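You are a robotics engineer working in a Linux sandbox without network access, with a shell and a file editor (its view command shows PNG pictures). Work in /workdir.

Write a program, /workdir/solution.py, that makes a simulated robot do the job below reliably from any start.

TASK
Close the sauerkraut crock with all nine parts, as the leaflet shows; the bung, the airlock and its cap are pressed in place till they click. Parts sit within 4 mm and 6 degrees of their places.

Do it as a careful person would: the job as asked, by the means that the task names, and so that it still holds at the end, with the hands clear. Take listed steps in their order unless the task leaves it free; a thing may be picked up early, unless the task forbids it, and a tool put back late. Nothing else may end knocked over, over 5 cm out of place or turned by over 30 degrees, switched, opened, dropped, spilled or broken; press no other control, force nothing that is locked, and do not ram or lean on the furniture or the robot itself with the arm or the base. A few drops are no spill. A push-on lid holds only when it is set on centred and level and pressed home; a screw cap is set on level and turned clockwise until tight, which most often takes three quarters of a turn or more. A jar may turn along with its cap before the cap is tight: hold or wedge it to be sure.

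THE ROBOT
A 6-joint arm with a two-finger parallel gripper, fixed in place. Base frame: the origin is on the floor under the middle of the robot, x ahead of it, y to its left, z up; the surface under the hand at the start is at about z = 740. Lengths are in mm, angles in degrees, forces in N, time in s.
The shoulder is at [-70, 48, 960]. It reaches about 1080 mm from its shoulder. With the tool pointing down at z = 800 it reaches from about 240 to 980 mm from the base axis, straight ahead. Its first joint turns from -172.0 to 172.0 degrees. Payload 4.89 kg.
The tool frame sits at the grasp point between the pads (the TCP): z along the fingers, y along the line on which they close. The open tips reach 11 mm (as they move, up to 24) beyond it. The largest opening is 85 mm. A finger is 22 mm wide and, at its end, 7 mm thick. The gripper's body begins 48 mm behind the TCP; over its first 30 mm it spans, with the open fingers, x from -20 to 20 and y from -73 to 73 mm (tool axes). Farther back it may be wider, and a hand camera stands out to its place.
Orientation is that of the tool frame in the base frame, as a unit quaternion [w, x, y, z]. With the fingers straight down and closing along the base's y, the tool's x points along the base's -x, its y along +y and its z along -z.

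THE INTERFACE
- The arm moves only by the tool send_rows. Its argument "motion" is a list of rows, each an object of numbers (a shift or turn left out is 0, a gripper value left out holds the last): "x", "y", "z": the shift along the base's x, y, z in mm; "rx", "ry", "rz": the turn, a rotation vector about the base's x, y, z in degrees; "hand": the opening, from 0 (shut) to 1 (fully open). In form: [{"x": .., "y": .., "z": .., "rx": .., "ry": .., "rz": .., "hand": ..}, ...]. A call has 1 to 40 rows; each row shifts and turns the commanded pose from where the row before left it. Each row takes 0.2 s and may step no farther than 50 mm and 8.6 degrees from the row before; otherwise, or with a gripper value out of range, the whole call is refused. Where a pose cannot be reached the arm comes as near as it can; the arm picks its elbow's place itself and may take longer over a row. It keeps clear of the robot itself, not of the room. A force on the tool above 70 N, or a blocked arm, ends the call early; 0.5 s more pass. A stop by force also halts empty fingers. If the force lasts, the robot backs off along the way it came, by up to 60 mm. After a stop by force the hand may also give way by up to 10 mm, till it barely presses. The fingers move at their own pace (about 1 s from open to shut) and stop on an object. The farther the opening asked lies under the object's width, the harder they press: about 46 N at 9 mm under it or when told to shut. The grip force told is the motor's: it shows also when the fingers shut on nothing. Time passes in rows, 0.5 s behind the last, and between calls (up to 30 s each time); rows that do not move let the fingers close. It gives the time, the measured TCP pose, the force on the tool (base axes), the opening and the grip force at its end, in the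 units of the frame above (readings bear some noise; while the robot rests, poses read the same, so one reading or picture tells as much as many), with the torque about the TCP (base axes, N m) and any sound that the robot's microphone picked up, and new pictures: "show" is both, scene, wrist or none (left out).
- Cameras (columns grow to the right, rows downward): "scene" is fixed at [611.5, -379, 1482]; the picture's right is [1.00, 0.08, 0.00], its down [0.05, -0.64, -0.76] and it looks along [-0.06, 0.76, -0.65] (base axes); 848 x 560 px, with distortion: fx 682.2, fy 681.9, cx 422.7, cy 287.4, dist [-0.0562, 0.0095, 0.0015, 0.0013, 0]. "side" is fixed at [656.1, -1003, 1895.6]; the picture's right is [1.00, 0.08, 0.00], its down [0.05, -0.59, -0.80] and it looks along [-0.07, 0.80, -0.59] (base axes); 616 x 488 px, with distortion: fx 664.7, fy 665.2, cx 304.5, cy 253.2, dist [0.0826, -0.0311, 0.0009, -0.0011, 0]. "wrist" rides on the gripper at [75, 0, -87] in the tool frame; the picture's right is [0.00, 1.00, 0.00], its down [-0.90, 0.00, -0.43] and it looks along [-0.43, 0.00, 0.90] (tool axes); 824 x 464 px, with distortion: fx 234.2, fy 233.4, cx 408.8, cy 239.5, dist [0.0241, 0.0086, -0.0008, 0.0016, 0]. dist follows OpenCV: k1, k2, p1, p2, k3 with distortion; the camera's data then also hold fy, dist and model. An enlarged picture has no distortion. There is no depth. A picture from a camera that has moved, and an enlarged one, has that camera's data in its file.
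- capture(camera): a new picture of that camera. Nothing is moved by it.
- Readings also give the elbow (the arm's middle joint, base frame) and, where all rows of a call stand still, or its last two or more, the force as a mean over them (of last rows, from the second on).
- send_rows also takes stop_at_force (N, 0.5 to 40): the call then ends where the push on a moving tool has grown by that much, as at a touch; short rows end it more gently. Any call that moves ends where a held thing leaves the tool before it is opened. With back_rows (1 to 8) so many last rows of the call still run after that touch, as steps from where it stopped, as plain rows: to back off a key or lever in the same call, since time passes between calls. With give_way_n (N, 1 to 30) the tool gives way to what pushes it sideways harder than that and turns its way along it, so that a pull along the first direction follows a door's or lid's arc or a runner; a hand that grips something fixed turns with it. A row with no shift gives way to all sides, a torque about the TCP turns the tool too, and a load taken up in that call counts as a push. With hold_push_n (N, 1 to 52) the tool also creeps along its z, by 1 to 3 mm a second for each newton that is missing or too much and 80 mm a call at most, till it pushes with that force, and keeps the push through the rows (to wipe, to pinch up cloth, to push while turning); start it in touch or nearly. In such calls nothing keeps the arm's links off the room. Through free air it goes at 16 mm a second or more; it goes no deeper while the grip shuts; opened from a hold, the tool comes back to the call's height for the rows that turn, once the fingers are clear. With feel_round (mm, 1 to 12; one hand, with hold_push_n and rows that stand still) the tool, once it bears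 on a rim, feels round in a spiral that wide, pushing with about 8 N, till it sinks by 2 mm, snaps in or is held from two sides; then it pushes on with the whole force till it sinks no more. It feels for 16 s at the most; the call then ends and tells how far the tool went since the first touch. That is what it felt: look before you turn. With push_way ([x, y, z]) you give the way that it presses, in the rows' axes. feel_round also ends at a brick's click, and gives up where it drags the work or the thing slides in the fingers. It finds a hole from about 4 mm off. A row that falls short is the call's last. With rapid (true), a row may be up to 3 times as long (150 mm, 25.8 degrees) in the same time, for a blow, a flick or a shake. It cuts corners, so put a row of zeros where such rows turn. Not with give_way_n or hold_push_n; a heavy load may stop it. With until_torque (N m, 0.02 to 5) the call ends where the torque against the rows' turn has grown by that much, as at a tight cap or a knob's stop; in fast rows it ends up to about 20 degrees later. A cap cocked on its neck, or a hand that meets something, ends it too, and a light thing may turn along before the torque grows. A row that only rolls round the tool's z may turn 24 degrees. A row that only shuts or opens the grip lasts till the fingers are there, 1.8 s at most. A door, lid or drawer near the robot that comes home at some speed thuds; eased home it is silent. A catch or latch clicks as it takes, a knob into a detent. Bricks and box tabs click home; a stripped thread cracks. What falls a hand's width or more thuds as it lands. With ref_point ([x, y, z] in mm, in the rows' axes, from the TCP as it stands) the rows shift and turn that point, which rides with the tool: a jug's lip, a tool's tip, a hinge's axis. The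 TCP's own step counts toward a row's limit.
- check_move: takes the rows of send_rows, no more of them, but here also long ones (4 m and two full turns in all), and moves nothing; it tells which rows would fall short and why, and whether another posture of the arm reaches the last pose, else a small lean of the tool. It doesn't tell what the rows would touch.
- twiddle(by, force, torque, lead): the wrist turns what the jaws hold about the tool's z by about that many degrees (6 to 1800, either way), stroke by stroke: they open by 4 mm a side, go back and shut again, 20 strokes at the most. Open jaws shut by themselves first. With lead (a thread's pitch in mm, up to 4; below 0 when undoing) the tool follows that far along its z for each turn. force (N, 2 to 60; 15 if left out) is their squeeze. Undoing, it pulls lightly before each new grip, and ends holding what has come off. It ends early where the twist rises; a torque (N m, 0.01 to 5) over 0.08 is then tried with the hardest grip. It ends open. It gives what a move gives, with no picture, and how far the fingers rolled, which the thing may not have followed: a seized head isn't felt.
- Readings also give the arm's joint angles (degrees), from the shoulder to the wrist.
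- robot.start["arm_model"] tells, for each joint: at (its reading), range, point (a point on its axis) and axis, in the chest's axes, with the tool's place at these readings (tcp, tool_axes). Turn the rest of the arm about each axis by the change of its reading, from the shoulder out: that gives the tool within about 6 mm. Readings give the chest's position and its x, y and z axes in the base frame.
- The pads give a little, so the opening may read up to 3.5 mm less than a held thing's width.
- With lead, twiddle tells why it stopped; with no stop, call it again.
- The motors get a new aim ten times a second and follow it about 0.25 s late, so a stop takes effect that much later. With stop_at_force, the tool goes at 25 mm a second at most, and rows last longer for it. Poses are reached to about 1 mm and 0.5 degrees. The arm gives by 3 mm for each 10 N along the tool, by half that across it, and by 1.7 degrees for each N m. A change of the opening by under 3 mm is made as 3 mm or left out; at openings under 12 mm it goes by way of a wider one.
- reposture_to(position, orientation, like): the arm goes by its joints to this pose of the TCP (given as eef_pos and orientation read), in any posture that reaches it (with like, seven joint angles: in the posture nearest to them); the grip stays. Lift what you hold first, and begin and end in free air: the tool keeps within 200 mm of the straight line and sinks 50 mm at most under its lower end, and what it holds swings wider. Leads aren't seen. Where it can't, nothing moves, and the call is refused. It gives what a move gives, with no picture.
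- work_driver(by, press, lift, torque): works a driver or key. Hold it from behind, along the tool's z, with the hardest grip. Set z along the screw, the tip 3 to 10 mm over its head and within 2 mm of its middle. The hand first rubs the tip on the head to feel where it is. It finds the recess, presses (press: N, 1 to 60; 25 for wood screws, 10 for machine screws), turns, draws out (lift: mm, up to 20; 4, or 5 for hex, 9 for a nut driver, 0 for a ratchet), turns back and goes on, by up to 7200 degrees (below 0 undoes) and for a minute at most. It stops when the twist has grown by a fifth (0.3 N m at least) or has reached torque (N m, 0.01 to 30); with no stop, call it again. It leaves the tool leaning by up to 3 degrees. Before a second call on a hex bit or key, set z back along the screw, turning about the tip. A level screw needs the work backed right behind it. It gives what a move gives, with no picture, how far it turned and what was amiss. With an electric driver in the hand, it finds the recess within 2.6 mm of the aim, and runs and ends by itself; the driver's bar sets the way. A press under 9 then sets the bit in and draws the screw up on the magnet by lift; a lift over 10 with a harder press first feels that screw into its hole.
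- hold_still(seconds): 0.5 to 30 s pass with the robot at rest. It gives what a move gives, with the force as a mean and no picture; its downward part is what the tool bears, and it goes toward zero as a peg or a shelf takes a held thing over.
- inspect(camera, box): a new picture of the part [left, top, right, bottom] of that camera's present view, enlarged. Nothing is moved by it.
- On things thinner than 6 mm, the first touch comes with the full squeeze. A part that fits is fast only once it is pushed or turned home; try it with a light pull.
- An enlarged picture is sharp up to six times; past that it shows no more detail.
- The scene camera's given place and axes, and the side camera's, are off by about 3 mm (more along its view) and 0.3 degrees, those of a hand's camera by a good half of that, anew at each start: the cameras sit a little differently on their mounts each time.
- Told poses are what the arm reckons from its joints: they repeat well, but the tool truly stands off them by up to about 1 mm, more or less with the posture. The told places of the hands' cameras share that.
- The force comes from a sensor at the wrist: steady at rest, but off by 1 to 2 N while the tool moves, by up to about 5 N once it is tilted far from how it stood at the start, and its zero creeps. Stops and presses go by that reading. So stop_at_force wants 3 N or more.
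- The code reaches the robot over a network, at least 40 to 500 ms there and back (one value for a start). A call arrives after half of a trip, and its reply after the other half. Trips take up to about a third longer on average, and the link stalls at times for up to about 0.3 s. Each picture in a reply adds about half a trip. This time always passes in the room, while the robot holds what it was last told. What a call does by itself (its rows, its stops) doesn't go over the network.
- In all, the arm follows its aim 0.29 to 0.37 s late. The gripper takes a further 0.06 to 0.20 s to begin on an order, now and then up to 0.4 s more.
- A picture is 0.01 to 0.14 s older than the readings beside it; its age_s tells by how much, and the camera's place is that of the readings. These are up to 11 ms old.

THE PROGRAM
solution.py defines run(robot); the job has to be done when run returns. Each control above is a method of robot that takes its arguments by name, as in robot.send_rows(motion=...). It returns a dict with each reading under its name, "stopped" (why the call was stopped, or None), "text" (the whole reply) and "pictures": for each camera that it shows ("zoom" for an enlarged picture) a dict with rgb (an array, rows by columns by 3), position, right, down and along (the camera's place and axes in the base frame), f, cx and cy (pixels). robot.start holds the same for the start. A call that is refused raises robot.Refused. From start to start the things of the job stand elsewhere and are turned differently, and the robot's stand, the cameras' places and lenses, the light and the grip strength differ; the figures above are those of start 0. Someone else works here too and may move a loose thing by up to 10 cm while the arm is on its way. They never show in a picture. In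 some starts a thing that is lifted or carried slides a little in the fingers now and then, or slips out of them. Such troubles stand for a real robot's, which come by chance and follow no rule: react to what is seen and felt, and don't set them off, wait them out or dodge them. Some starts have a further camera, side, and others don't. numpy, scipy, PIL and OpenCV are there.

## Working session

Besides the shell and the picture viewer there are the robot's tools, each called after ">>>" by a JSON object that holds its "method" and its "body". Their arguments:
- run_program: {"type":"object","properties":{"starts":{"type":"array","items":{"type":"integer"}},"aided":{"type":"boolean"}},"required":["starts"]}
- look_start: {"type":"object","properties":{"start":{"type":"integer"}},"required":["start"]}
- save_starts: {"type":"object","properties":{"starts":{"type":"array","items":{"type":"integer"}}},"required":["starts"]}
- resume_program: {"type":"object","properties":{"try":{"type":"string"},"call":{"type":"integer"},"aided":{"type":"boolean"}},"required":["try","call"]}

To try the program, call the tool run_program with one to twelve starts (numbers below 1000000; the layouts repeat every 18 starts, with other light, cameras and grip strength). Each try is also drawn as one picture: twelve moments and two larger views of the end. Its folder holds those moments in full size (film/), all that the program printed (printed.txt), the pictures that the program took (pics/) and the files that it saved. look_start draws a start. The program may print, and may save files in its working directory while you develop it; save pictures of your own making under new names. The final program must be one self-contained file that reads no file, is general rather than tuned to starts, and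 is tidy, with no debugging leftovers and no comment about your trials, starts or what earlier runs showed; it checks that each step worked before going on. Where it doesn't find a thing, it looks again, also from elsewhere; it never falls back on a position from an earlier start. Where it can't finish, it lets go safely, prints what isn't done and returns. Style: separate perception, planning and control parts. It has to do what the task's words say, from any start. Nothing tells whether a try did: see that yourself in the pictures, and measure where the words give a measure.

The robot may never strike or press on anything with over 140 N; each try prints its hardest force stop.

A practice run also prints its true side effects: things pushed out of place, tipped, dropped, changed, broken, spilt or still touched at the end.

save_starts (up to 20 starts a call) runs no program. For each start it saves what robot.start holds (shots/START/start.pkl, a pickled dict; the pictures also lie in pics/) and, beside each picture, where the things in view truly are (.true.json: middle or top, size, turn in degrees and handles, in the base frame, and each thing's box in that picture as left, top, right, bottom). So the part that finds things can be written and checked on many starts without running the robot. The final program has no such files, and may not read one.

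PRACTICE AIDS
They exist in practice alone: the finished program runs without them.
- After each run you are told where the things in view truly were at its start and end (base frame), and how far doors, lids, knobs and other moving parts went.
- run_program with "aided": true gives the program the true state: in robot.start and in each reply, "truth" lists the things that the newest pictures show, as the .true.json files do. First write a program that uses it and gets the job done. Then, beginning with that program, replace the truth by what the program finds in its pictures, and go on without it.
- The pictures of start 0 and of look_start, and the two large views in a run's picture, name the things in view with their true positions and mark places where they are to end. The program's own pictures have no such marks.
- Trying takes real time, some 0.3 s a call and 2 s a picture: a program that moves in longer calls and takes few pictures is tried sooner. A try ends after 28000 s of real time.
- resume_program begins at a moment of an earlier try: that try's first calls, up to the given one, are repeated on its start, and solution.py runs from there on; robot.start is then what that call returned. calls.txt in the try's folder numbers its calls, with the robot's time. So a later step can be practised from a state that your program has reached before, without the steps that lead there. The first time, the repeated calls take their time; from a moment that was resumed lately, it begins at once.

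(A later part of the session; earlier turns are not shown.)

```bash
cd /workdir; ls; wc -l src/*; cat src/00_head* src/10_geometry* src/20_shapes*
```

```text
build.py
dev.py
explib.py
geo.py
geo2.py
geo3.py
geo4.py
geo5.py
geo6.py
mont.py
pics
runs
shots
show.py
solution.py
src
start0
t1.py
t2.py
t3.py
t4.py
t5.py
t6.py
v
x_collect.py
x_log.py
x_truth.py
   15 src/00_head.py
  340 src/10_geometry.py
   48 src/20_shapes.py
  122 src/25_robot.py
   83 src/28_world.py
  190 src/30_fit.py
  174 src/40_find.py
   50 src/45_eyes.py
  246 src/50_plan.py
   63 src/60_control.py
  204 src/70_job.py
 1535 total
"""Close the sauerkraut crock: press plate, two weights, seal, lid, bung, airlock, float, cap.

Parts of this file: geometry and shapes, perception, planning, control, and the job itself.
Lengths are in mm, angles in degrees, forces in N.
"""
import functools
import itertools
import math
from dataclasses import dataclass, field

import cv2
import numpy as np
from scipy import ndimage
from scipy.spatial.transform import Rotation

# ======================================================================================
# Geometry
# ======================================================================================

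X, Y, Z = np.eye(3)


def unit(v):
    v = np.asarray(v, float)
    return v / np.maximum(np.linalg.norm(v, axis=-1, keepdims=True), 1e-12)


def length(v):
    return float(np.linalg.norm(v))


def turn(axis, degrees):
    return Rotation.from_rotvec(unit(axis) * np.radians(degrees)).as_matrix()


def rotvec(matrix):
    return Rotation.from_matrix(matrix).as_rotvec(degrees=True)


def angle_between(a, b):
    return float(np.degrees(np.arctan2(length(np.cross(a, b)), np.dot(a, b))))


def swing(a, b):
    """The shortest turn that takes direction a to direction b."""
    axis = np.cross(a, b)
    if length(axis) < 1e-9:
        axis = np.cross(a, X if abs(unit(a)[0]) < 0.9 else Y)
    return turn(axis, angle_between(a, b))


def heading(degrees):
    return np.array([np.cos(np.radians(degrees)), np.sin(np.radians(degrees)), 0.0])


def bearing(v):
    return float(np.degrees(np.arctan2(v[1], v[0])))


class Pose:
    """A rigid placement: the axes R (as columns) and the origin p."""

    def __init__(self, R=None, p=(0, 0, 0)):
        self.R = np.eye(3) if R is None else np.array(R, float)
        self.p = np.array(p, float)

    def __matmul__(self, other):
        return Pose(self.R @ other.R, self.apply(other.p))

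    @property
    def axis(self):
        return self.R[:, 2]

    def inverse(self):
        return Pose(self.R.T, -self.R.T @ self.p)

    def apply(self, points):
        return np.asarray(points, float) @ self.R.T + self.p

    def local(self, points):
        return (np.asarray(points, float) - self.p) @ self.R

    def shifted(self, by):
        return Pose(self.R, self.p + by)

    def turned(self, rotation, pivot):
        return Pose(rotation @ self.R, pivot + rotation @ (self.p - pivot))


def twist(values):
    """The pose for a small shift (three values, mm) and turn (three values, radians)."""
    return Pose(Rotation.from_rotvec(values[3:]).as_matrix(), values[:3])


def along_axis(height):
    return Pose(p=(0, 0, height))


class Round:
    """A solid of revolution about its z, from a closed counter-clockwise (radius, height) outline."""

    def __init__(self, outline, pose=None, faint=(), ends=True):
        self.outline = np.array(outline, float)
        self.pose = pose or Pose()
        self.run = np.roll(self.outline, -1, axis=0) - self.outline
        self.normal = unit(np.c_[self.run[:, 1], -self.run[:, 0]])
        self.circles = [i for i, (r, _) in enumerate(self.outline) if ends and r > 0 and i not in faint]

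    def edges(self, eye, step):
        """Points, tangents, outward directions and weights of the edges that face the eye."""
        eye = self.pose.local(eye)
        found = []
        for i in self.circles:
            r, z = self.outline[i]
            count = int(np.clip(2 * np.pi * r / step, 16, 120))
            a = (np.arange(count) + 0.37 * i) * 2 * np.pi / count
            radial = np.c_[np.cos(a), np.sin(a), np.zeros(count)]
            points = r * radial + z * Z
            sides = [n[0] * radial + n[1] * Z for n in (self.normal[i - 1], self.normal[i])]
            facing = sum((np.sum((eye - points) * side, axis=1) > 0).astype(int) for side in sides)
            weight = np.array([0.0, 1.0, 0.5])[facing]
            found.append((points, np.cross(Z, radial), unit(sides[0] + sides[1]), weight))
        for (r, z), run, (nr, nz) in zip(self.outline, self.run, self.normal):
            if length(run) < 3 or nr < 0.5 or r <= 0:
                continue
            cosine = (nr * r + nz * (z - eye[2])) / max(nr * np.hypot(*eye[:2]), 1e-9)
            if abs(cosine) >= 1:
                continue
            count = int(np.clip(length(run) / step, 2, 30))
            t = ((np.arange(count) + 0.5) / count)[:, None]
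            for sign in (-1, 1):
                radial = heading(bearing(eye) + sign * np.degrees(np.arccos(cosine)))
                line = run[0] * radial + run[1] * Z
                ones = np.ones((count, 1))
                found.append((r * radial + z * Z + t * line, ones * unit(line),
                              ones * (nr * radial + nz * Z), ones[:, 0]))
        return _gathered(found, self.pose)

    def hides(self, eye, points):
        """Which points lie behind or inside this solid, seen from the eye."""
        start = self.pose.local(points)
        ray = self.pose.local(eye) - start
        (r0, z0), (dr, dz) = self.outline.T[:, None, :], self.run.T[:, None, :]
        sx, sy, sz = start.T[:, :, None]
        rx, ry, rz = ray.T[:, :, None]
        flat = np.abs(dz) < 1e-6
        with np.errstate(all="ignore"):
            t = (z0 - sz) / rz
            radius = np.hypot(sx + t * rx, sy + t * ry)
            hit = flat & (t > 0) & (t < 1) & ((radius - r0) * (radius - r0 - dr) < 0)
            slope = dr / np.where(flat, 1, dz)
            r_start, r_rate = r0 + slope * (sz - z0), slope * rz
            a = rx ** 2 + ry ** 2 - r_rate ** 2
            b = sx * rx + sy * ry - r_start * r_rate
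            root = np.sqrt(b ** 2 - a * (sx ** 2 + sy ** 2 - r_start ** 2))
            for t in ((-b - root) / a, (-b + root) / a):
                z = sz + t * rz
                hit |= ~flat & (t > 0) & (t < 1) & ((z - z0) * (z - z0 - dz) < 0)
        return hit.any(axis=1)

    def distance(self, points):
        """Distance from the surface, negative inside."""
        local = self.pose.local(points)
        q = np.c_[np.hypot(local[:, 0], local[:, 1]), local[:, 2]]
        return _polygon_distance(q, self.outline, self.run, (self.outline[:, 0] > 0) | (self.run[:, 0] > 0))

    def hull(self):
        ways = np.array([heading(a) for a in range(0, 360, 30)])
        return self.pose.apply(np.vstack([r * ways + z * Z for r, z in self.outline]))

    def surface(self, step):
        """Points spread over the surface, with their outward normals."""
        points, normals = [], []
        for corner, run, (nr, nz) in zip(self.outline, self.run, self.normal):
            for t in np.arange(0, 1, 1 / np.ceil(length(run) / step)):
                r, z = corner + t * run
                if r > 0:
                    a = np.linspace(0, 2 * np.pi, int(max(12, 2 * np.pi * r / step)), endpoint=False)
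                    radial = np.c_[np.cos(a), np.sin(a), 0 * a]
                    points.append(r * radial + z * Z)
                    normals.append(nr * radial + nz * Z)
        return self.pose.apply(np.vstack(points)), np.vstack(normals) @ self.pose.R.T


class Prism:
    """A convex counter-clockwise (x, y) outline, drawn out between two heights and then coated by `rounding`."""

    def __init__(self, outline, bottom, top, pose=None, rounding=0.0):
        self.rounding = rounding
        self.outline = np.array(outline, float)
        self.bottom, self.top = bottom, top
        self.pose = pose or Pose()
        self.run = np.roll(self.outline, -1, axis=0) - self.outline
        self.sides = unit(np.c_[self.run[:, 1], -self.run[:, 0], np.zeros(len(self.run))])
        self.normals = np.vstack([self.sides, Z, -Z])
        self.levels = np.r_[np.sum(self.sides[:, :2] * self.outline, axis=1), top, -bottom]

    def edges(self, eye, step):
        eye = self.pose.local(eye)
        facing = (self.normals @ eye > self.levels + self.rounding).astype(int)
        count = len(self.outline)
        found = []

        def add(start, line, first, second):
            n = int(max(1, round(length(line) / step)))
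            crease = 0.5 if self.normals[first] @ self.normals[second] < 0.7 and not self.rounding else 0.0
            weight = (0.0, 1.0, crease)[facing[first] + facing[second]]
            if weight:
                ones, outward = np.ones((n, 1)), unit(self.normals[first] + self.normals[second])
                grazed = unit(np.cross(line, eye - start))
                start = start + self.rounding * np.sign(grazed @ outward) * grazed
                found.append((start + ((np.arange(n) + 0.5) / n)[:, None] * line, ones * unit(line), ones * outward,
                              weight * ones[:, 0]))

        for i, (corner, run) in enumerate(zip(self.outline, self.run)):
            add(np.r_[corner, self.top], np.r_[run, 0], i, count)
            add(np.r_[corner, self.bottom], np.r_[run, 0], i, count + 1)
            add(np.r_[corner, self.bottom], (self.top - self.bottom) * Z, i, (i - 1) % count)
        return _gathered(found, self.pose)

    def hides(self, eye, points):
        start = self.pose.local(points)
        gap = self.levels - start @ self.normals.T
        rate = (self.pose.local(eye) - start) @ self.normals.T
        t = gap / np.where(np.abs(rate) < 1e-9, 1e-9, rate)
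        entering = rate <= -1e-9
        return np.where(entering, t, 0).max(axis=1) < np.where(entering, 1, t).min(axis=1)

    def distance(self, points):
        local = self.pose.local(points)
        across = _polygon_distance(local[:, :2], self.outline, self.run, slice(None))
        upward = np.maximum(local[:, 2] - self.top, self.bottom - local[:, 2])
        outside = np.hypot(np.maximum(across, 0), np.maximum(upward, 0))
        return outside + np.minimum(np.maximum(across, upward), 0) - self.rounding

    def hull(self):
        corners = np.array([(x, y, z) for x, y in self.outline for z in (self.bottom, self.top)])
        return self.pose.apply(np.vstack([corners + self.rounding * way for way in (X, Y, Z, -X, -Y, -Z)]))

    def surface(self, step):
        points, normals = [], []
        middle = self.outline.mean(axis=0)
        heights = np.linspace(self.bottom, self.top, int(np.ceil((self.top - self.bottom) / step)) + 1)
        for corner, run, side in zip(self.outline, self.run, self.sides):
            for t in np.arange(0, 1, 1 / np.ceil(length(run) / step)):
                rim = corner + t * run
                points += [np.r_[rim, z] for z in heights]
                normals += [side] * len(heights)
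                for s in np.arange(0, 1, 1 / np.ceil(length(rim - middle) / step))[1:]:
                    points += [np.r_[rim + s * (middle - rim), z] for z in (self.top, self.bottom)]
                    normals += [Z, -Z]
        normals = np.array(normals)
        return self.pose.apply(points + self.rounding * normals), normals @ self.pose.R.T


def box(low, high, rounding=0.0):
    (x0, y0, z0), (x1, y1, z1) = np.minimum(low, high) + rounding, np.maximum(low, high) - rounding
    return Prism([(x0, y0), (x1, y0), (x1, y1), (x0, y1)], z0, z1, rounding=rounding)


def rod(start, end, radius):
    span = np.subtract(end, start, dtype=float)
    size = length(span)
    return Round([(0, 0), (radius, 0), (radius, size), (0, size)], Pose(swing(Z, span), start), ends=False)


def _gathered(found, pose):
    if not found:
        return np.zeros((0, 3)), np.zeros((0, 3)), np.zeros((0, 3)), np.zeros(0)
    points, tangents, outward, weight = (np.concatenate(column) for column in zip(*found))
    keep = weight > 0
    return pose.apply(points[keep]), tangents[keep] @ pose.R.T, outward[keep] @ pose.R.T, weight[keep]


def _polygon_distance(points, corners, runs, bounding):
    offset = points[:, None, :] - corners
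    t = np.clip(np.sum(offset * runs, axis=2) / np.sum(runs ** 2, axis=1), 0, 1)
    gap = np.linalg.norm(offset - t[:, :, None] * runs, axis=2)[:, bounding].min(axis=1)
    with np.errstate(all="ignore"):
        share = offset[:, :, 1] / runs[:, 1]
        crossings = ((offset[:, :, 1] < 0) != (offset[:, :, 1] < runs[:, 1])) & (offset[:, :, 0] < share * runs[:, 0])
    return np.where(crossings.sum(axis=1) % 2 == 1, -gap, gap)


class Shape:
    """The solids that make up one thing, in its own frame (origin under its middle, z up)."""

    def __init__(self, solids, round_about_z=True):
        self.solids = solids
        self.is_round = round_about_z
        points = np.vstack([solid.hull() for solid in solids])
        self.middle = (points.min(axis=0) + points.max(axis=0)) / 2
        self.size = np.ptp(points, axis=0)
        self.radius = float(np.linalg.norm(points - self.middle, axis=1).max())
        self.height = float(points[:, 2].max())

    def edges(self, eye, step):
        points, tangents, outward, weight = (
            np.concatenate(column) for column in zip(*(solid.edges(eye, step) for solid in self.solids)))
        seen = ~self.hides(eye, points + 0.12 * outward)
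        return points[seen], tangents[seen], outward[seen], weight[seen]

    def hides(self, eye, points):
        return np.any([solid.hides(eye, points) for solid in self.solids], axis=0)

    def distance(self, points):
        return np.min([solid.distance(points) for solid in self.solids], axis=0)

    def skin(self):
        """Points spread over the surface, and their outward normals."""
        pieces = [solid.surface(np.clip(self.radius / 6, 4, 11)) for solid in self.solids]
        return tuple(np.vstack(column) for column in zip(*pieces))


@dataclass
class Body:
    """A shape at a pose in the base frame."""
    shape: Shape
    pose: Pose

    @property
    def middle(self):
        return self.pose.apply(self.shape.middle)

    @property
    def tilt(self):
        return angle_between(self.pose.axis, Z)

    @property
    def points(self):
        return self.pose.apply(self.shape.skin[0])

    def at(self, pose):
        return Body(self.shape, pose)

    def hides(self, eye, points):
        ray = unit(points - eye)
        offset = self.middle - eye
        near = offset @ offset - (ray @ offset) ** 2 < self.shape.radius ** 2
        hidden = np.zeros(len(points), bool)
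        if near.any():
            hidden[near] = self.shape.hides(self.pose.local(eye), self.pose.local(points[near]))
        return hidden

    def distance(self, points, within=60.0):
        """Distance of points from the body; exact where it is under `within`."""
        local = self.pose.local(points)
        gap = np.max(np.abs(local - self.shape.middle) - self.shape.size / 2 - 3, axis=1)
        near = gap < within
        if near.any():
            gap[near] = self.shape.distance(local[near])
        return gap


# ======================================================================================
# Shapes of the things
# ======================================================================================

def _crock_handles():
    corners = [(72, -22.5, 70.5), (85.5, -15, 70.5), (85.5, 15, 70.5), (72, 22.5, 70.5)]
    return [rod(np.multiply(a, (side, 1, 1)), np.multiply(b, (side, 1, 1)), 4.8)
            for side in (-1, 1) for a, b in zip(corners, corners[1:])]


def _half_moon(radius, gap):
    start = np.degrees(np.arcsin(gap / radius))
    return [radius * heading(a)[:2] for a in np.linspace(start, 180 - start, 21)]


def _rounded_rectangle(half_length, half_width, radius):
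    return [np.multiply((half_length - radius, half_width - radius), np.sign(heading(corner + 45)[:2]))
            + radius * heading(corner + a)[:2] for corner in (0, 90, 180, 270) for a in (0, 30, 60, 90)]


MAT_LENGTH, MAT_WIDTH, MAT_HEIGHT = 840.0, 280.0, 12.0
LEAFLET_WIDTH, LEAFLET_LEAN = 420.0, 27.0
CROCK_BODY = Round([(0, 0), (71.3, 0), (71.3, 90), (80, 90), (80, 103.2), (79.2, 104), (75.3, 104), (74.5, 103.2),
                    (74.5, 100), (64.8, 100), (64, 99.2), (64, 52), (0, 52)], faint=(1, 2, 11))
SHAPES = {
    "crock": Shape([CROCK_BODY] + _crock_handles(), round_about_z=False),
    "bowl": Shape([CROCK_BODY]),
    "handles": Shape(_crock_handles(), round_about_z=False),
    "plate": Shape([Round([(0, 0), (60.3, 0), (61.5, 1.2), (61.5, 4.8), (60.3, 6), (8, 6), (8, 34), (6, 36), (0, 36)])]),
    "weight": Shape([Prism(_half_moon(61, 10), 0, 18), box((-17.7, 27, 18), (17.7, 39, 34))], round_about_z=False),
    "seal": Shape([Round([(65.3, 0.3), (73.5, 0.3), (73.5, 10.2), (72.7, 11), (66.1, 11), (65.3, 10.2)])]),
    "lid": Shape([Round([(10.4, 0), (63.5, 0), (63.5, 7), (77.2, 7), (78, 7.8), (78, 16.2), (77.2, 17), (22, 17),
                         (22, 36.2), (21.2, 37), (11.5, 37), (10.4, 35.9)])]),
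    "bung": Shape([Round([(4.7, 0), (8.3, 0), (10, 1.8), (10, 12), (14.2, 12), (15, 12.8), (15, 23.2), (14.2, 24),
                          (5.9, 24), (4.7, 22.8)])]),
    "airlock": Shape([Round([(0, 0), (3.2, 0), (4.2, 1), (4.2, 20), (17.2, 20), (18, 20.8), (18, 68), (15, 68),
                             (15, 24), (4.4, 24), (4.4, 57), (3.2, 58.2), (0, 58.2)])]),
    "float": Shape([Round([(7.5, 0), (9.8, 0), (10.5, 0.7), (10.5, 30.7), (10.5, 33.3), (9.8, 34), (0, 34), (0, 31),
                           (7.5, 31)])]),
    "cap": Shape([Round([(18.5, 0), (21, 0), (21.5, 0.5), (21.5, 7.5), (21.5, 11.2), (20.7, 12), (0, 12), (0, 7.5),
                         (18.5, 7.5)])]),
    "holder": Shape([Round([(5, 0), (16, 0), (16, 15.2), (15.2, 16), (6, 16), (5, 15)])]),
    "mat": Shape([Prism(_rounded_rectangle(MAT_LENGTH / 2, MAT_WIDTH / 2, 20), 0, MAT_HEIGHT)], round_about_z=False),
    "leaflet": Shape([Prism([(-3, 0), (190, 0), (140, 268), (130, 268)], -LEAFLET_WIDTH / 2 - 10, LEAFLET_WIDTH / 2 + 10,
                            Pose(np.column_stack([Y, Z, X])))], round_about_z=False),
}
```

```bash
cd /workdir; cat src/25_robot* src/28_world* src/30_fit*
```

```text
# ======================================================================================
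# The robot's own shape and reach
# ======================================================================================

FULL_OPENING = 85.0
PAD_LENGTH, PAD_HALF_WIDTH, PAD_THICKNESS = 37.5, 11.0, 7.0
FINGERS_DOWN = turn(Y, 180)
CAMERA_PLACE = np.array([75.0, 0.0, -87.6])


def tip_reach(opening):
    """How far the finger tips lie beyond the TCP; they swing forward as they close."""
    return float(np.sqrt(57.15 ** 2 - (opening / 2 - 4.9) ** 2) - 32.3)


def pad_boxes(opening):
    half, tip = opening / 2, tip_reach(opening)
    return [box((-PAD_HALF_WIDTH, side * half, tip - PAD_LENGTH), (PAD_HALF_WIDTH, side * (half + PAD_THICKNESS), tip))
            for side in (-1, 1)]


@functools.lru_cache(maxsize=None)
def hand_shape(opening):
    half, tip = opening / 2, tip_reach(opening)
    knuckle = np.array([(half + 1, tip - 38), (half + 15, tip - 38), (half + 31, tip - 47),
                        (63 + 0.25 * half, -63 - 0.4 * half), (60, -78 - 0.4 * half), (7, -84)])
    solids = pad_boxes(opening)
    for side in (-1, 1):
        solids.append(box((-8, side * (half + 6), tip - 40), (8, side * (half + 13.7), tip - 6.5)))
        outline = cv2.convexHull(np.float32(knuckle * (side, 1)))[:, 0]
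        solids.append(Prism(outline, -18, 18, Pose(np.column_stack([Y, Z, X]))))
    solids += [box((-15, -42, -100), (15, 42, -48)), rod((0, 0, -100), (0, 0, -200), 39),
               box((-55, -25, -122), (-30, 25, -83)), box((36, -6, -127), (70, 6, -103))]
    return Shape(solids, round_about_z=False)


@functools.lru_cache(maxsize=None)
def hand_points(opening):
    """Points on the hand, each with the room it needs: little at the tips, more toward the wrist."""
    solids = hand_shape(opening).solids + [box((63, -15, -119), (99, 15, -82))]
    points = np.vstack([solid.surface(5 if i < 2 else 14)[0] for i, solid in enumerate(solids)])
    return points, np.interp(tip_reach(opening) - points[:, 2], (10, 40, 100), (1.0, 3.0, 8.0))


class Kinematics:
    """The arm in its working posture: elbow up, wrist out. Joints are numbered from 0, at the base."""

    def __init__(self, start):
        model = start["arm_model"]
        moving = [i for i, axis in enumerate(model["axis"]) if length(axis) > 0.5]
        points = np.array(model["point"])[moving] + start["chest position"]
        axes = np.array(model["axis"])[moving]
        self.limits = np.array(model["range"])[moving]
        self.base = points[0]
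        self.sideways = (points - self.base) @ axes[1]
        self.upper, self.fore = (length(np.cross(points[i + 1] - points[i], axes[1])) for i in (1, 2))
        self.wrist = -(points[5] - points[4]) @ axes[4]
        self.hand = (np.add(model["tcp"], start["chest position"]) - points[4]) @ axes[5]

    def joints(self, tool):
        """Joint angles for a tool pose; the arm is taken as stretched where it can't reach that far."""
        x, z = tool.R[:, 0], tool.R[:, 2]
        centre = tool.p - self.hand * z - self.base
        q0 = math.atan2(centre[1], centre[0]) - math.asin(min(1, self.sideways[4] / math.hypot(*centre[:2])))
        out, side = np.array([math.cos(q0), math.sin(q0), 0]), np.array([-math.sin(q0), math.cos(q0), 0])
        q4 = math.acos(min(1, max(-1, z @ side)))
        pitch = math.atan2(-z @ out, -z[2])
        link = math.cos(pitch) * out - math.sin(pitch) * Z
        radial, height = (centre - self.wrist * link) @ out, centre[2] - self.wrist * link[2]
        bend = (radial ** 2 + height ** 2 - self.upper ** 2 - self.fore ** 2) / (2 * self.upper * self.fore)
        q2 = math.acos(min(1, max(-1, bend)))
        q1 = math.atan2(radial, height) - math.atan2(self.fore * math.sin(q2), self.upper + self.fore * math.cos(q2))
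        q5 = math.atan2(tool.R[:, 1] @ link, -x @ link)
        return np.degrees([q0, q1, q2, q1 + q2 - pitch, q4, q5])

    def reaches(self, tool, spare=1.0):
        """Whether the pose lies clear of the joints' ends, of the stretched arm and of the wrist's dead points."""
        q = self.joints(tool)
        return (np.all((q > self.limits[:, 0] + 6 * spare) & (q < self.limits[:, 1] - 6 * spare))
                and 12 + 10 * spare < q[2] < 140 and abs(q[4] - 90) < 68 - 6 * spare)

    def wrist_angles(self, tool):
        """The tool's attitude as pitch (toward the base), sideways swing and roll."""
        q = self.joints(tool)
        return np.array([q[1] + q[2] - q[3], q[4], q[5]])

    def pose(self, position, angles):
        pitch, swing_angle, roll = angles
        offset = self.sideways[4] + self.hand * math.cos(math.radians(swing_angle))
        away = np.subtract(position, self.base)[:2]
        q0 = bearing(away) - math.degrees(math.asin(np.clip(offset / length(away), -1, 1)))
        return Pose(turn(Z, q0) @ turn(Y, pitch) @ turn(X, 90 - swing_angle) @ turn(Z, -roll) @ FINGERS_DOWN, position)

    def links(self, tool):
        """The arm's links as (from, to, radius)."""
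        q0, q1, q2, q3 = self.joints(tool)[:4]
        out, side = heading(q0), heading(q0 + 90)

        def direction(angle):
            return math.cos(math.radians(angle)) * Z + math.sin(math.radians(angle)) * out

        elbow = self.base + self.upper * direction(q1)
        wrist = elbow + self.fore * direction(q1 + q2)
        link, wide = direction(q1 + q2 - q3 + 90), self.sideways[4] * side
        centre = wrist + wide + self.wrist * link
        return [(self.base + wide, elbow + wide, 58), (elbow - 30 * side, elbow + 1.3 * wide, 62), (elbow, wrist, 44),
                (wrist - 30 * side, wrist + wide, 44), (wrist + wide - 35 * link, centre, 44),
                (centre - 35 * tool.axis, centre + 60 * tool.axis, 44)]

    def points(self, tool, opening):
        """Points on the hand and in the arm, each with the room it needs."""
        points, room = hand_points(round(opening))
        links = self.links(tool)[2:]
        return (np.vstack([tool.apply(points)] + [np.linspace(a, b, 8) for a, b, _ in links]),
                np.concatenate([room] + [np.full(8, radius + 15.0) for _, _, radius in links]))

    def bodies(self, tool, opening):
        """The hand and the arm, as things that hide others."""
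        return [Body(hand_shape(round(opening)), tool)] + [
            Body(Shape([rod(a, b, radius)]), Pose()) for a, b, radius in self.links(tool)]


# ======================================================================================
# What is known about the table
# ======================================================================================

TABLE_HEIGHT = 740.0


class Trouble(Exception):
    """A step didn't go as planned; a new look and a new try may mend it."""


def kind_of(name):
    return name.split()[0]


@dataclass
class Seat:
    """Where a part goes: on the axis of its support, so high over the support's origin."""
    support: str
    height: float
    entry: float            # how far it goes down from where it first may touch
    clicks: bool = False


SEATS = {
    "plate": Seat("crock", 52, 52),
    "weight": Seat("crock", 58, 46),
    "seal": Seat("crock", 100, 4),
    "lid": Seat("crock", 104, 7),
    "bung": Seat("lid", 25, 12, clicks=True),
    "airlock": Seat("bung", 4, 20, clicks=True),
    "float": Seat("airlock", 27, 41),
    "cap": Seat("airlock", 60.5, 7.5, clicks=True),
}
ORDER = ("plate", "weight 1", "weight 2", "seal", "lid", "bung", "airlock", "float", "cap")


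class World:
    """Fixed things, loose things (the crock and its parts), and which parts are in the crock."""

    def __init__(self):
        self.fixed = {"table": Body(Shape([box((-2000, -2000, -300), (2000, 2000, 0))]), along_axis(TABLE_HEIGHT))}
        self.loose = {}
        self.seated = []

    def bodies(self, *without):
        return [body for name, body in {**self.fixed, **self.loose}.items() if name not in without]

    def shift_crock(self, change):
        """Move the crock together with all that sits in it."""
        for name in ("crock", *self.seated):
            self.loose[name] = self.loose[name].at(change @ self.loose[name].pose)

    def ground(self, point):
        """The height of the mat or the table under a point."""
        mat = self.fixed["mat"]
        probe = np.array([[point[0], point[1], mat.middle[2]]])
        return mat.pose.p[2] + MAT_HEIGHT * (mat.distance(probe)[0] < 0)

    def is_on_crock(self, name):
        return length(self.loose["crock"].pose.local(self.loose[name].middle)[:2]) < 75

    def seats(self, name):
        """The poses in which a part is home, leaving aside the free spin of a round one."""
        seat = SEATS[kind_of(name)]
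        home = self.loose[seat.support].pose @ along_axis(seat.height)
        if kind_of(name) != "weight":
            return [home]
        taken = [self.loose[other].middle for other in self.seated if kind_of(other) == "weight" and other != name]
        return [pose for pose in (home, home @ Pose(turn(Z, 180))) if all(pose.local(point)[1] < 0 for point in taken)]

    def misplacement(self, name):
        """How far a part is from home: sideways, upward, and in degrees."""
        body = self.loose[name]
        errors = []
        for seat in self.seats(name):
            offset = seat.local(body.middle) - body.shape.middle
            angle = angle_between(seat.axis, body.pose.axis) if body.shape.is_round else length(
                rotvec(seat.R.T @ body.pose.R))
            errors.append((length(offset[:2]), offset[2], angle))
        return min(errors)


# ======================================================================================
# Perception: pictures, and fitting shapes to their edges
# ======================================================================================

class View:
    """One picture without distortion, with its camera's pose (x right, y down, z along the view)."""

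    def __init__(self, camera, picture, mount=None, blockers=(), slack=0.3):
        self.camera = camera
        self.rgb = np.ascontiguousarray(picture["rgb"][:, :, :3])
        self.f, self.centre = float(picture["f"]), np.array([picture["cx"], picture["cy"]], float)
        axes = np.column_stack([picture[key] for key in ("right", "down", "along")])
        self.told = Pose(Rotation.from_matrix(axes).as_matrix(), picture["position"])
        self.pose = self.told @ (mount or Pose())
        self.blockers = list(blockers)
        self.slack = slack
        self._levels = {}

    def project(self, points):
        local = self.pose.local(points)
        depth = np.maximum(local[..., 2], 1.0)
        return self.f * local[..., :2] / depth[..., None] + self.centre, depth

    def rays(self, pixels):
        flat = (np.asarray(pixels, float) - self.centre) / self.f
        return unit(np.concatenate([flat, np.ones(flat.shape[:-1] + (1,))], axis=-1) @ self.pose.R.T)

    def on_plane(self, pixels, height):
        rays = self.rays(pixels)
        return self.pose.p + rays * ((height - self.pose.p[2]) / np.minimum(rays[..., 2:], -1e-3))

    def shows(self, points, others=(), margin=2):
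        """Which points are inside the picture and not behind the robot or other things."""
        pixels, depth = self.project(points)
        size = np.array(self.rgb.shape[1::-1])
        seen = np.all((pixels > margin) & (pixels < size - 1 - margin), axis=1) & (depth > 10)
        for body in (*self.blockers, *others):
            if seen.any():
                seen[seen] = ~body.hides(self.pose.p, points[seen])
        return seen

    def hsv(self):
        """Hue (from -60 to 300, so that red is in one piece), saturation and value."""
        smooth = cv2.GaussianBlur(self.rgb, (0, 0), 0.8).astype(np.float32) / 255
        hue, saturation, value = cv2.split(cv2.cvtColor(smooth, cv2.COLOR_RGB2HSV))
        return (hue + 60) % 360 - 60, saturation, value

    def shade(self, blur):
        """Blurred logarithm of the colours, in which an edge is as strong in shadow as in light."""
        level = int(np.clip(round(2 * np.log2(max(blur, 0.7))), -1, 6))
        if level not in self._levels:
            smooth = cv2.GaussianBlur(self.rgb.astype(np.float32), (0, 0), 2 ** (level / 2))
            self._levels[level] = np.log(smooth + 18)
        return self._levels[level], 2 ** (level / 2)


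@dataclass
class Edges:
    """Points on a shape's edges in one view, and where the picture has edges beside each of them."""
    points: np.ndarray
    across: np.ndarray      # a shift d of a point moves it by d @ across (mm) across its edge
    weight: np.ndarray
    offsets: np.ndarray     # the picture's edges, in mm across
    strength: np.ndarray    # 0 to 1


EDGE_CHOICES = 5
CLEAR_EDGE = 0.09


def find_edges(view, body, others, reach, grain):
    """Search `reach` mm to both sides of the body's visible edges, resolving details of `grain` mm."""
    step = max(body.shape.radius / 22, 1.4 * grain)
    points, tangents, _, weight = body.shape.edges(body.pose.local(view.pose.p), step)
    points, tangents = body.pose.apply(points), tangents @ body.pose.R.T
    seen = view.shows(points, others)
    points, tangents, weight = points[seen], tangents[seen], weight[seen]
    if len(points) < 8:
        return None
    pixels, depth = view.project(points)
    way = view.project(points + 0.5 * tangents)[0] - pixels
    scale = view.f / depth
    weight = weight * np.clip(np.linalg.norm(way, axis=1) / (0.5 * scale), 0.05, 1)
    way = unit(way)
    normal = np.c_[-way[:, 1], way[:, 0]]
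    across = np.c_[normal, -np.sum(normal * (pixels - view.centre), axis=1) / view.f] @ view.pose.R.T

    shade, blur = view.shade(0.5 * grain * np.median(scale))
    pitch = max(0.7 * blur, 0.6)
    half = int(np.ceil(reach * np.median(scale) / pitch)) + 4
    line = pixels[:, None, :] + (np.arange(-half, half + 1) * pitch)[None, :, None] * normal[:, None, :]
    taps = []
    for side in (-2.2, 0, 2.2):
        at = (line + side * blur * way[:, None, :]).astype(np.float32)
        taps.append(cv2.remap(shade, at[..., 0], at[..., 1], cv2.INTER_LINEAR, borderMode=cv2.BORDER_REPLICATE))
    profile = sum(taps) / 3
    slope = np.linalg.norm(profile[:, 2:] - profile[:, :-2], axis=2)
    sideways = np.linalg.norm(taps[2] - taps[0], axis=2)[:, 1:-1] * pitch / (2.2 * blur)
    before, here, after = slope[:, :-2], slope[:, 1:-1], slope[:, 2:]
    floor = ndimage.minimum_filter1d(slope, 9, axis=1)[:, 1:-1]
    rise = np.maximum(here - floor - 1.2 * sideways[:, 1:-1], 0) * 1.8
    strength = np.where((here > before) & (here >= after), rise ** 2 / (rise ** 2 + CLEAR_EDGE ** 2), 0)
    place = np.arange(-half + 2, half - 1) + 0.5 * (after - before) / np.maximum(2 * here - before - after, 1e-6)
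    offsets = np.where(strength > 0, place, 0) * pitch / scale[:, None]
    best = np.argsort(-strength * (1 - 0.3 * np.abs(offsets) / reach), axis=1)[:, :EDGE_CHOICES]
    return Edges(points, across, weight, np.take_along_axis(offsets, best, 1), np.take_along_axis(strength, best, 1))


def twist_rates(edges, frame):
    """How the edge points move across their edges for a twist given in a frame."""
    return np.c_[edges.across @ frame.R, np.cross(edges.points - frame.p, edges.across) @ frame.R]


def align(edges, rates, centre, grain, starts, rounds=8):
    """Find the values that bring most points onto edges. The values are in units of their prior spread."""
    offsets = np.vstack([e.offsets for e in edges]).astype(np.float32)
    strength = np.vstack([e.strength for e in edges]).astype(np.float32)
    weight = np.concatenate([e.weight / max(e.weight.sum(), 40) for e in edges]) * 60
    values = np.array(starts, float)
    for width in np.geomspace(2.2 * grain, 0.7 * grain, rounds) if len(values) > 1 else [0.7 * grain] * rounds:
        miss = offsets - (values @ rates.T).astype(np.float32)[:, :, None]
        pull = strength * np.exp(-0.5 * (miss / np.float32(width)) ** 2)
        best = pull.argmax(axis=2)[:, :, None]
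        pull, miss = (np.take_along_axis(a, best, 2)[:, :, 0] for a in (pull, miss))
        force = weight * pull / width ** 2
        stiffness = (rates.T * force[:, None, :]) @ rates + np.eye(rates.shape[1])
        push = (force * miss) @ rates - (values - centre)
        merit = pull @ weight - 0.5 * np.sum((values - centre) ** 2, axis=1)
        values = values + np.linalg.solve(stiffness, push[:, :, None])[:, :, 0]
    return values[merit.argmax()]


def agreement(edges, shift, grain):
    """The share of the edge points that have an edge of the picture at them."""
    miss = edges.offsets - np.reshape(shift, (-1, 1))
    pull = (edges.strength * np.exp(-0.5 * (miss / grain) ** 2)).max(axis=1)
    return float(pull @ edges.weight / edges.weight.sum())


@dataclass
class Fit:
    body: Body
    score: float = 0.0
    scores: dict = field(default_factory=dict)     # by view
    shifts: dict = field(default_factory=dict)     # by view: how far off the body appears in it


COARSE = ((9.0, 1.6, 40), (4.0, 0.8, 24))
ROUGH = ((5.0, 1.2, 24), (2.5, 0.8, 12))
FINE = ((3.0, 0.5, 24), (1.5, 0.25, 12))


def fit_body(views, body, shift=3.0, tilt=4.0, spin=0.0, stages=FINE, others=(), axes=None):
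    """Move a body till its edges lie on those in the views.

    shift, tilt and spin tell how far off it may be, along and about `axes` (by default its own).
    """
    random = np.random.default_rng(0)
    spread = np.r_[np.broadcast_to(shift, 3), np.radians(np.r_[np.broadcast_to(tilt, 2), spin])]
    frame = Pose(body.pose.R if axes is None else axes, body.middle)
    total = np.zeros(6)
    moved = body
    for reach, grain, tries in stages:
        found = [(view, find_edges(view, moved, others, reach + 2 * view.slack, grain)) for view in views]
        found = [(view, edges) for view, edges in found if edges is not None]
        if not found:
            return Fit(body)
        blocks = []
        for i, (view, edges) in enumerate(found):
            slack = np.zeros((len(edges.points), 2 * len(found)))
            slack[:, 2 * i:2 * i + 2] = edges.across @ view.pose.R[:, :2] * view.slack
            blocks.append(np.c_[twist_rates(edges, Pose(frame.R, moved.middle)) * spread, slack])
        rates = np.vstack(blocks)
        scatter = np.minimum(1, 0.25 * reach / np.maximum(np.sqrt(np.mean(rates ** 2, axis=0)), 1e-9))
        starts = random.normal(size=(tries, rates.shape[1])) * scatter
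        starts[0] = 0
        centre = np.r_[-total, np.zeros(2 * len(found))]
        values = align([edges for _, edges in found], rates, centre, grain, starts)
        total = total + values[:6]
        moved = body.at(frame @ twist(total * spread) @ frame.inverse() @ body.pose)
    fit = Fit(moved)
    amounts = [min(edges.weight.sum(), 60) for _, edges in found]
    for i, ((view, edges), block) in enumerate(zip(found, blocks)):
        fit.scores[view] = agreement(edges, block @ values, grain)
        fit.shifts[view] = view.pose.R[:, :2] @ values[6 + 2 * i:8 + 2 * i] * view.slack
        fit.score += fit.scores[view] * amounts[i] / max(sum(amounts), 20)
    return fit
```

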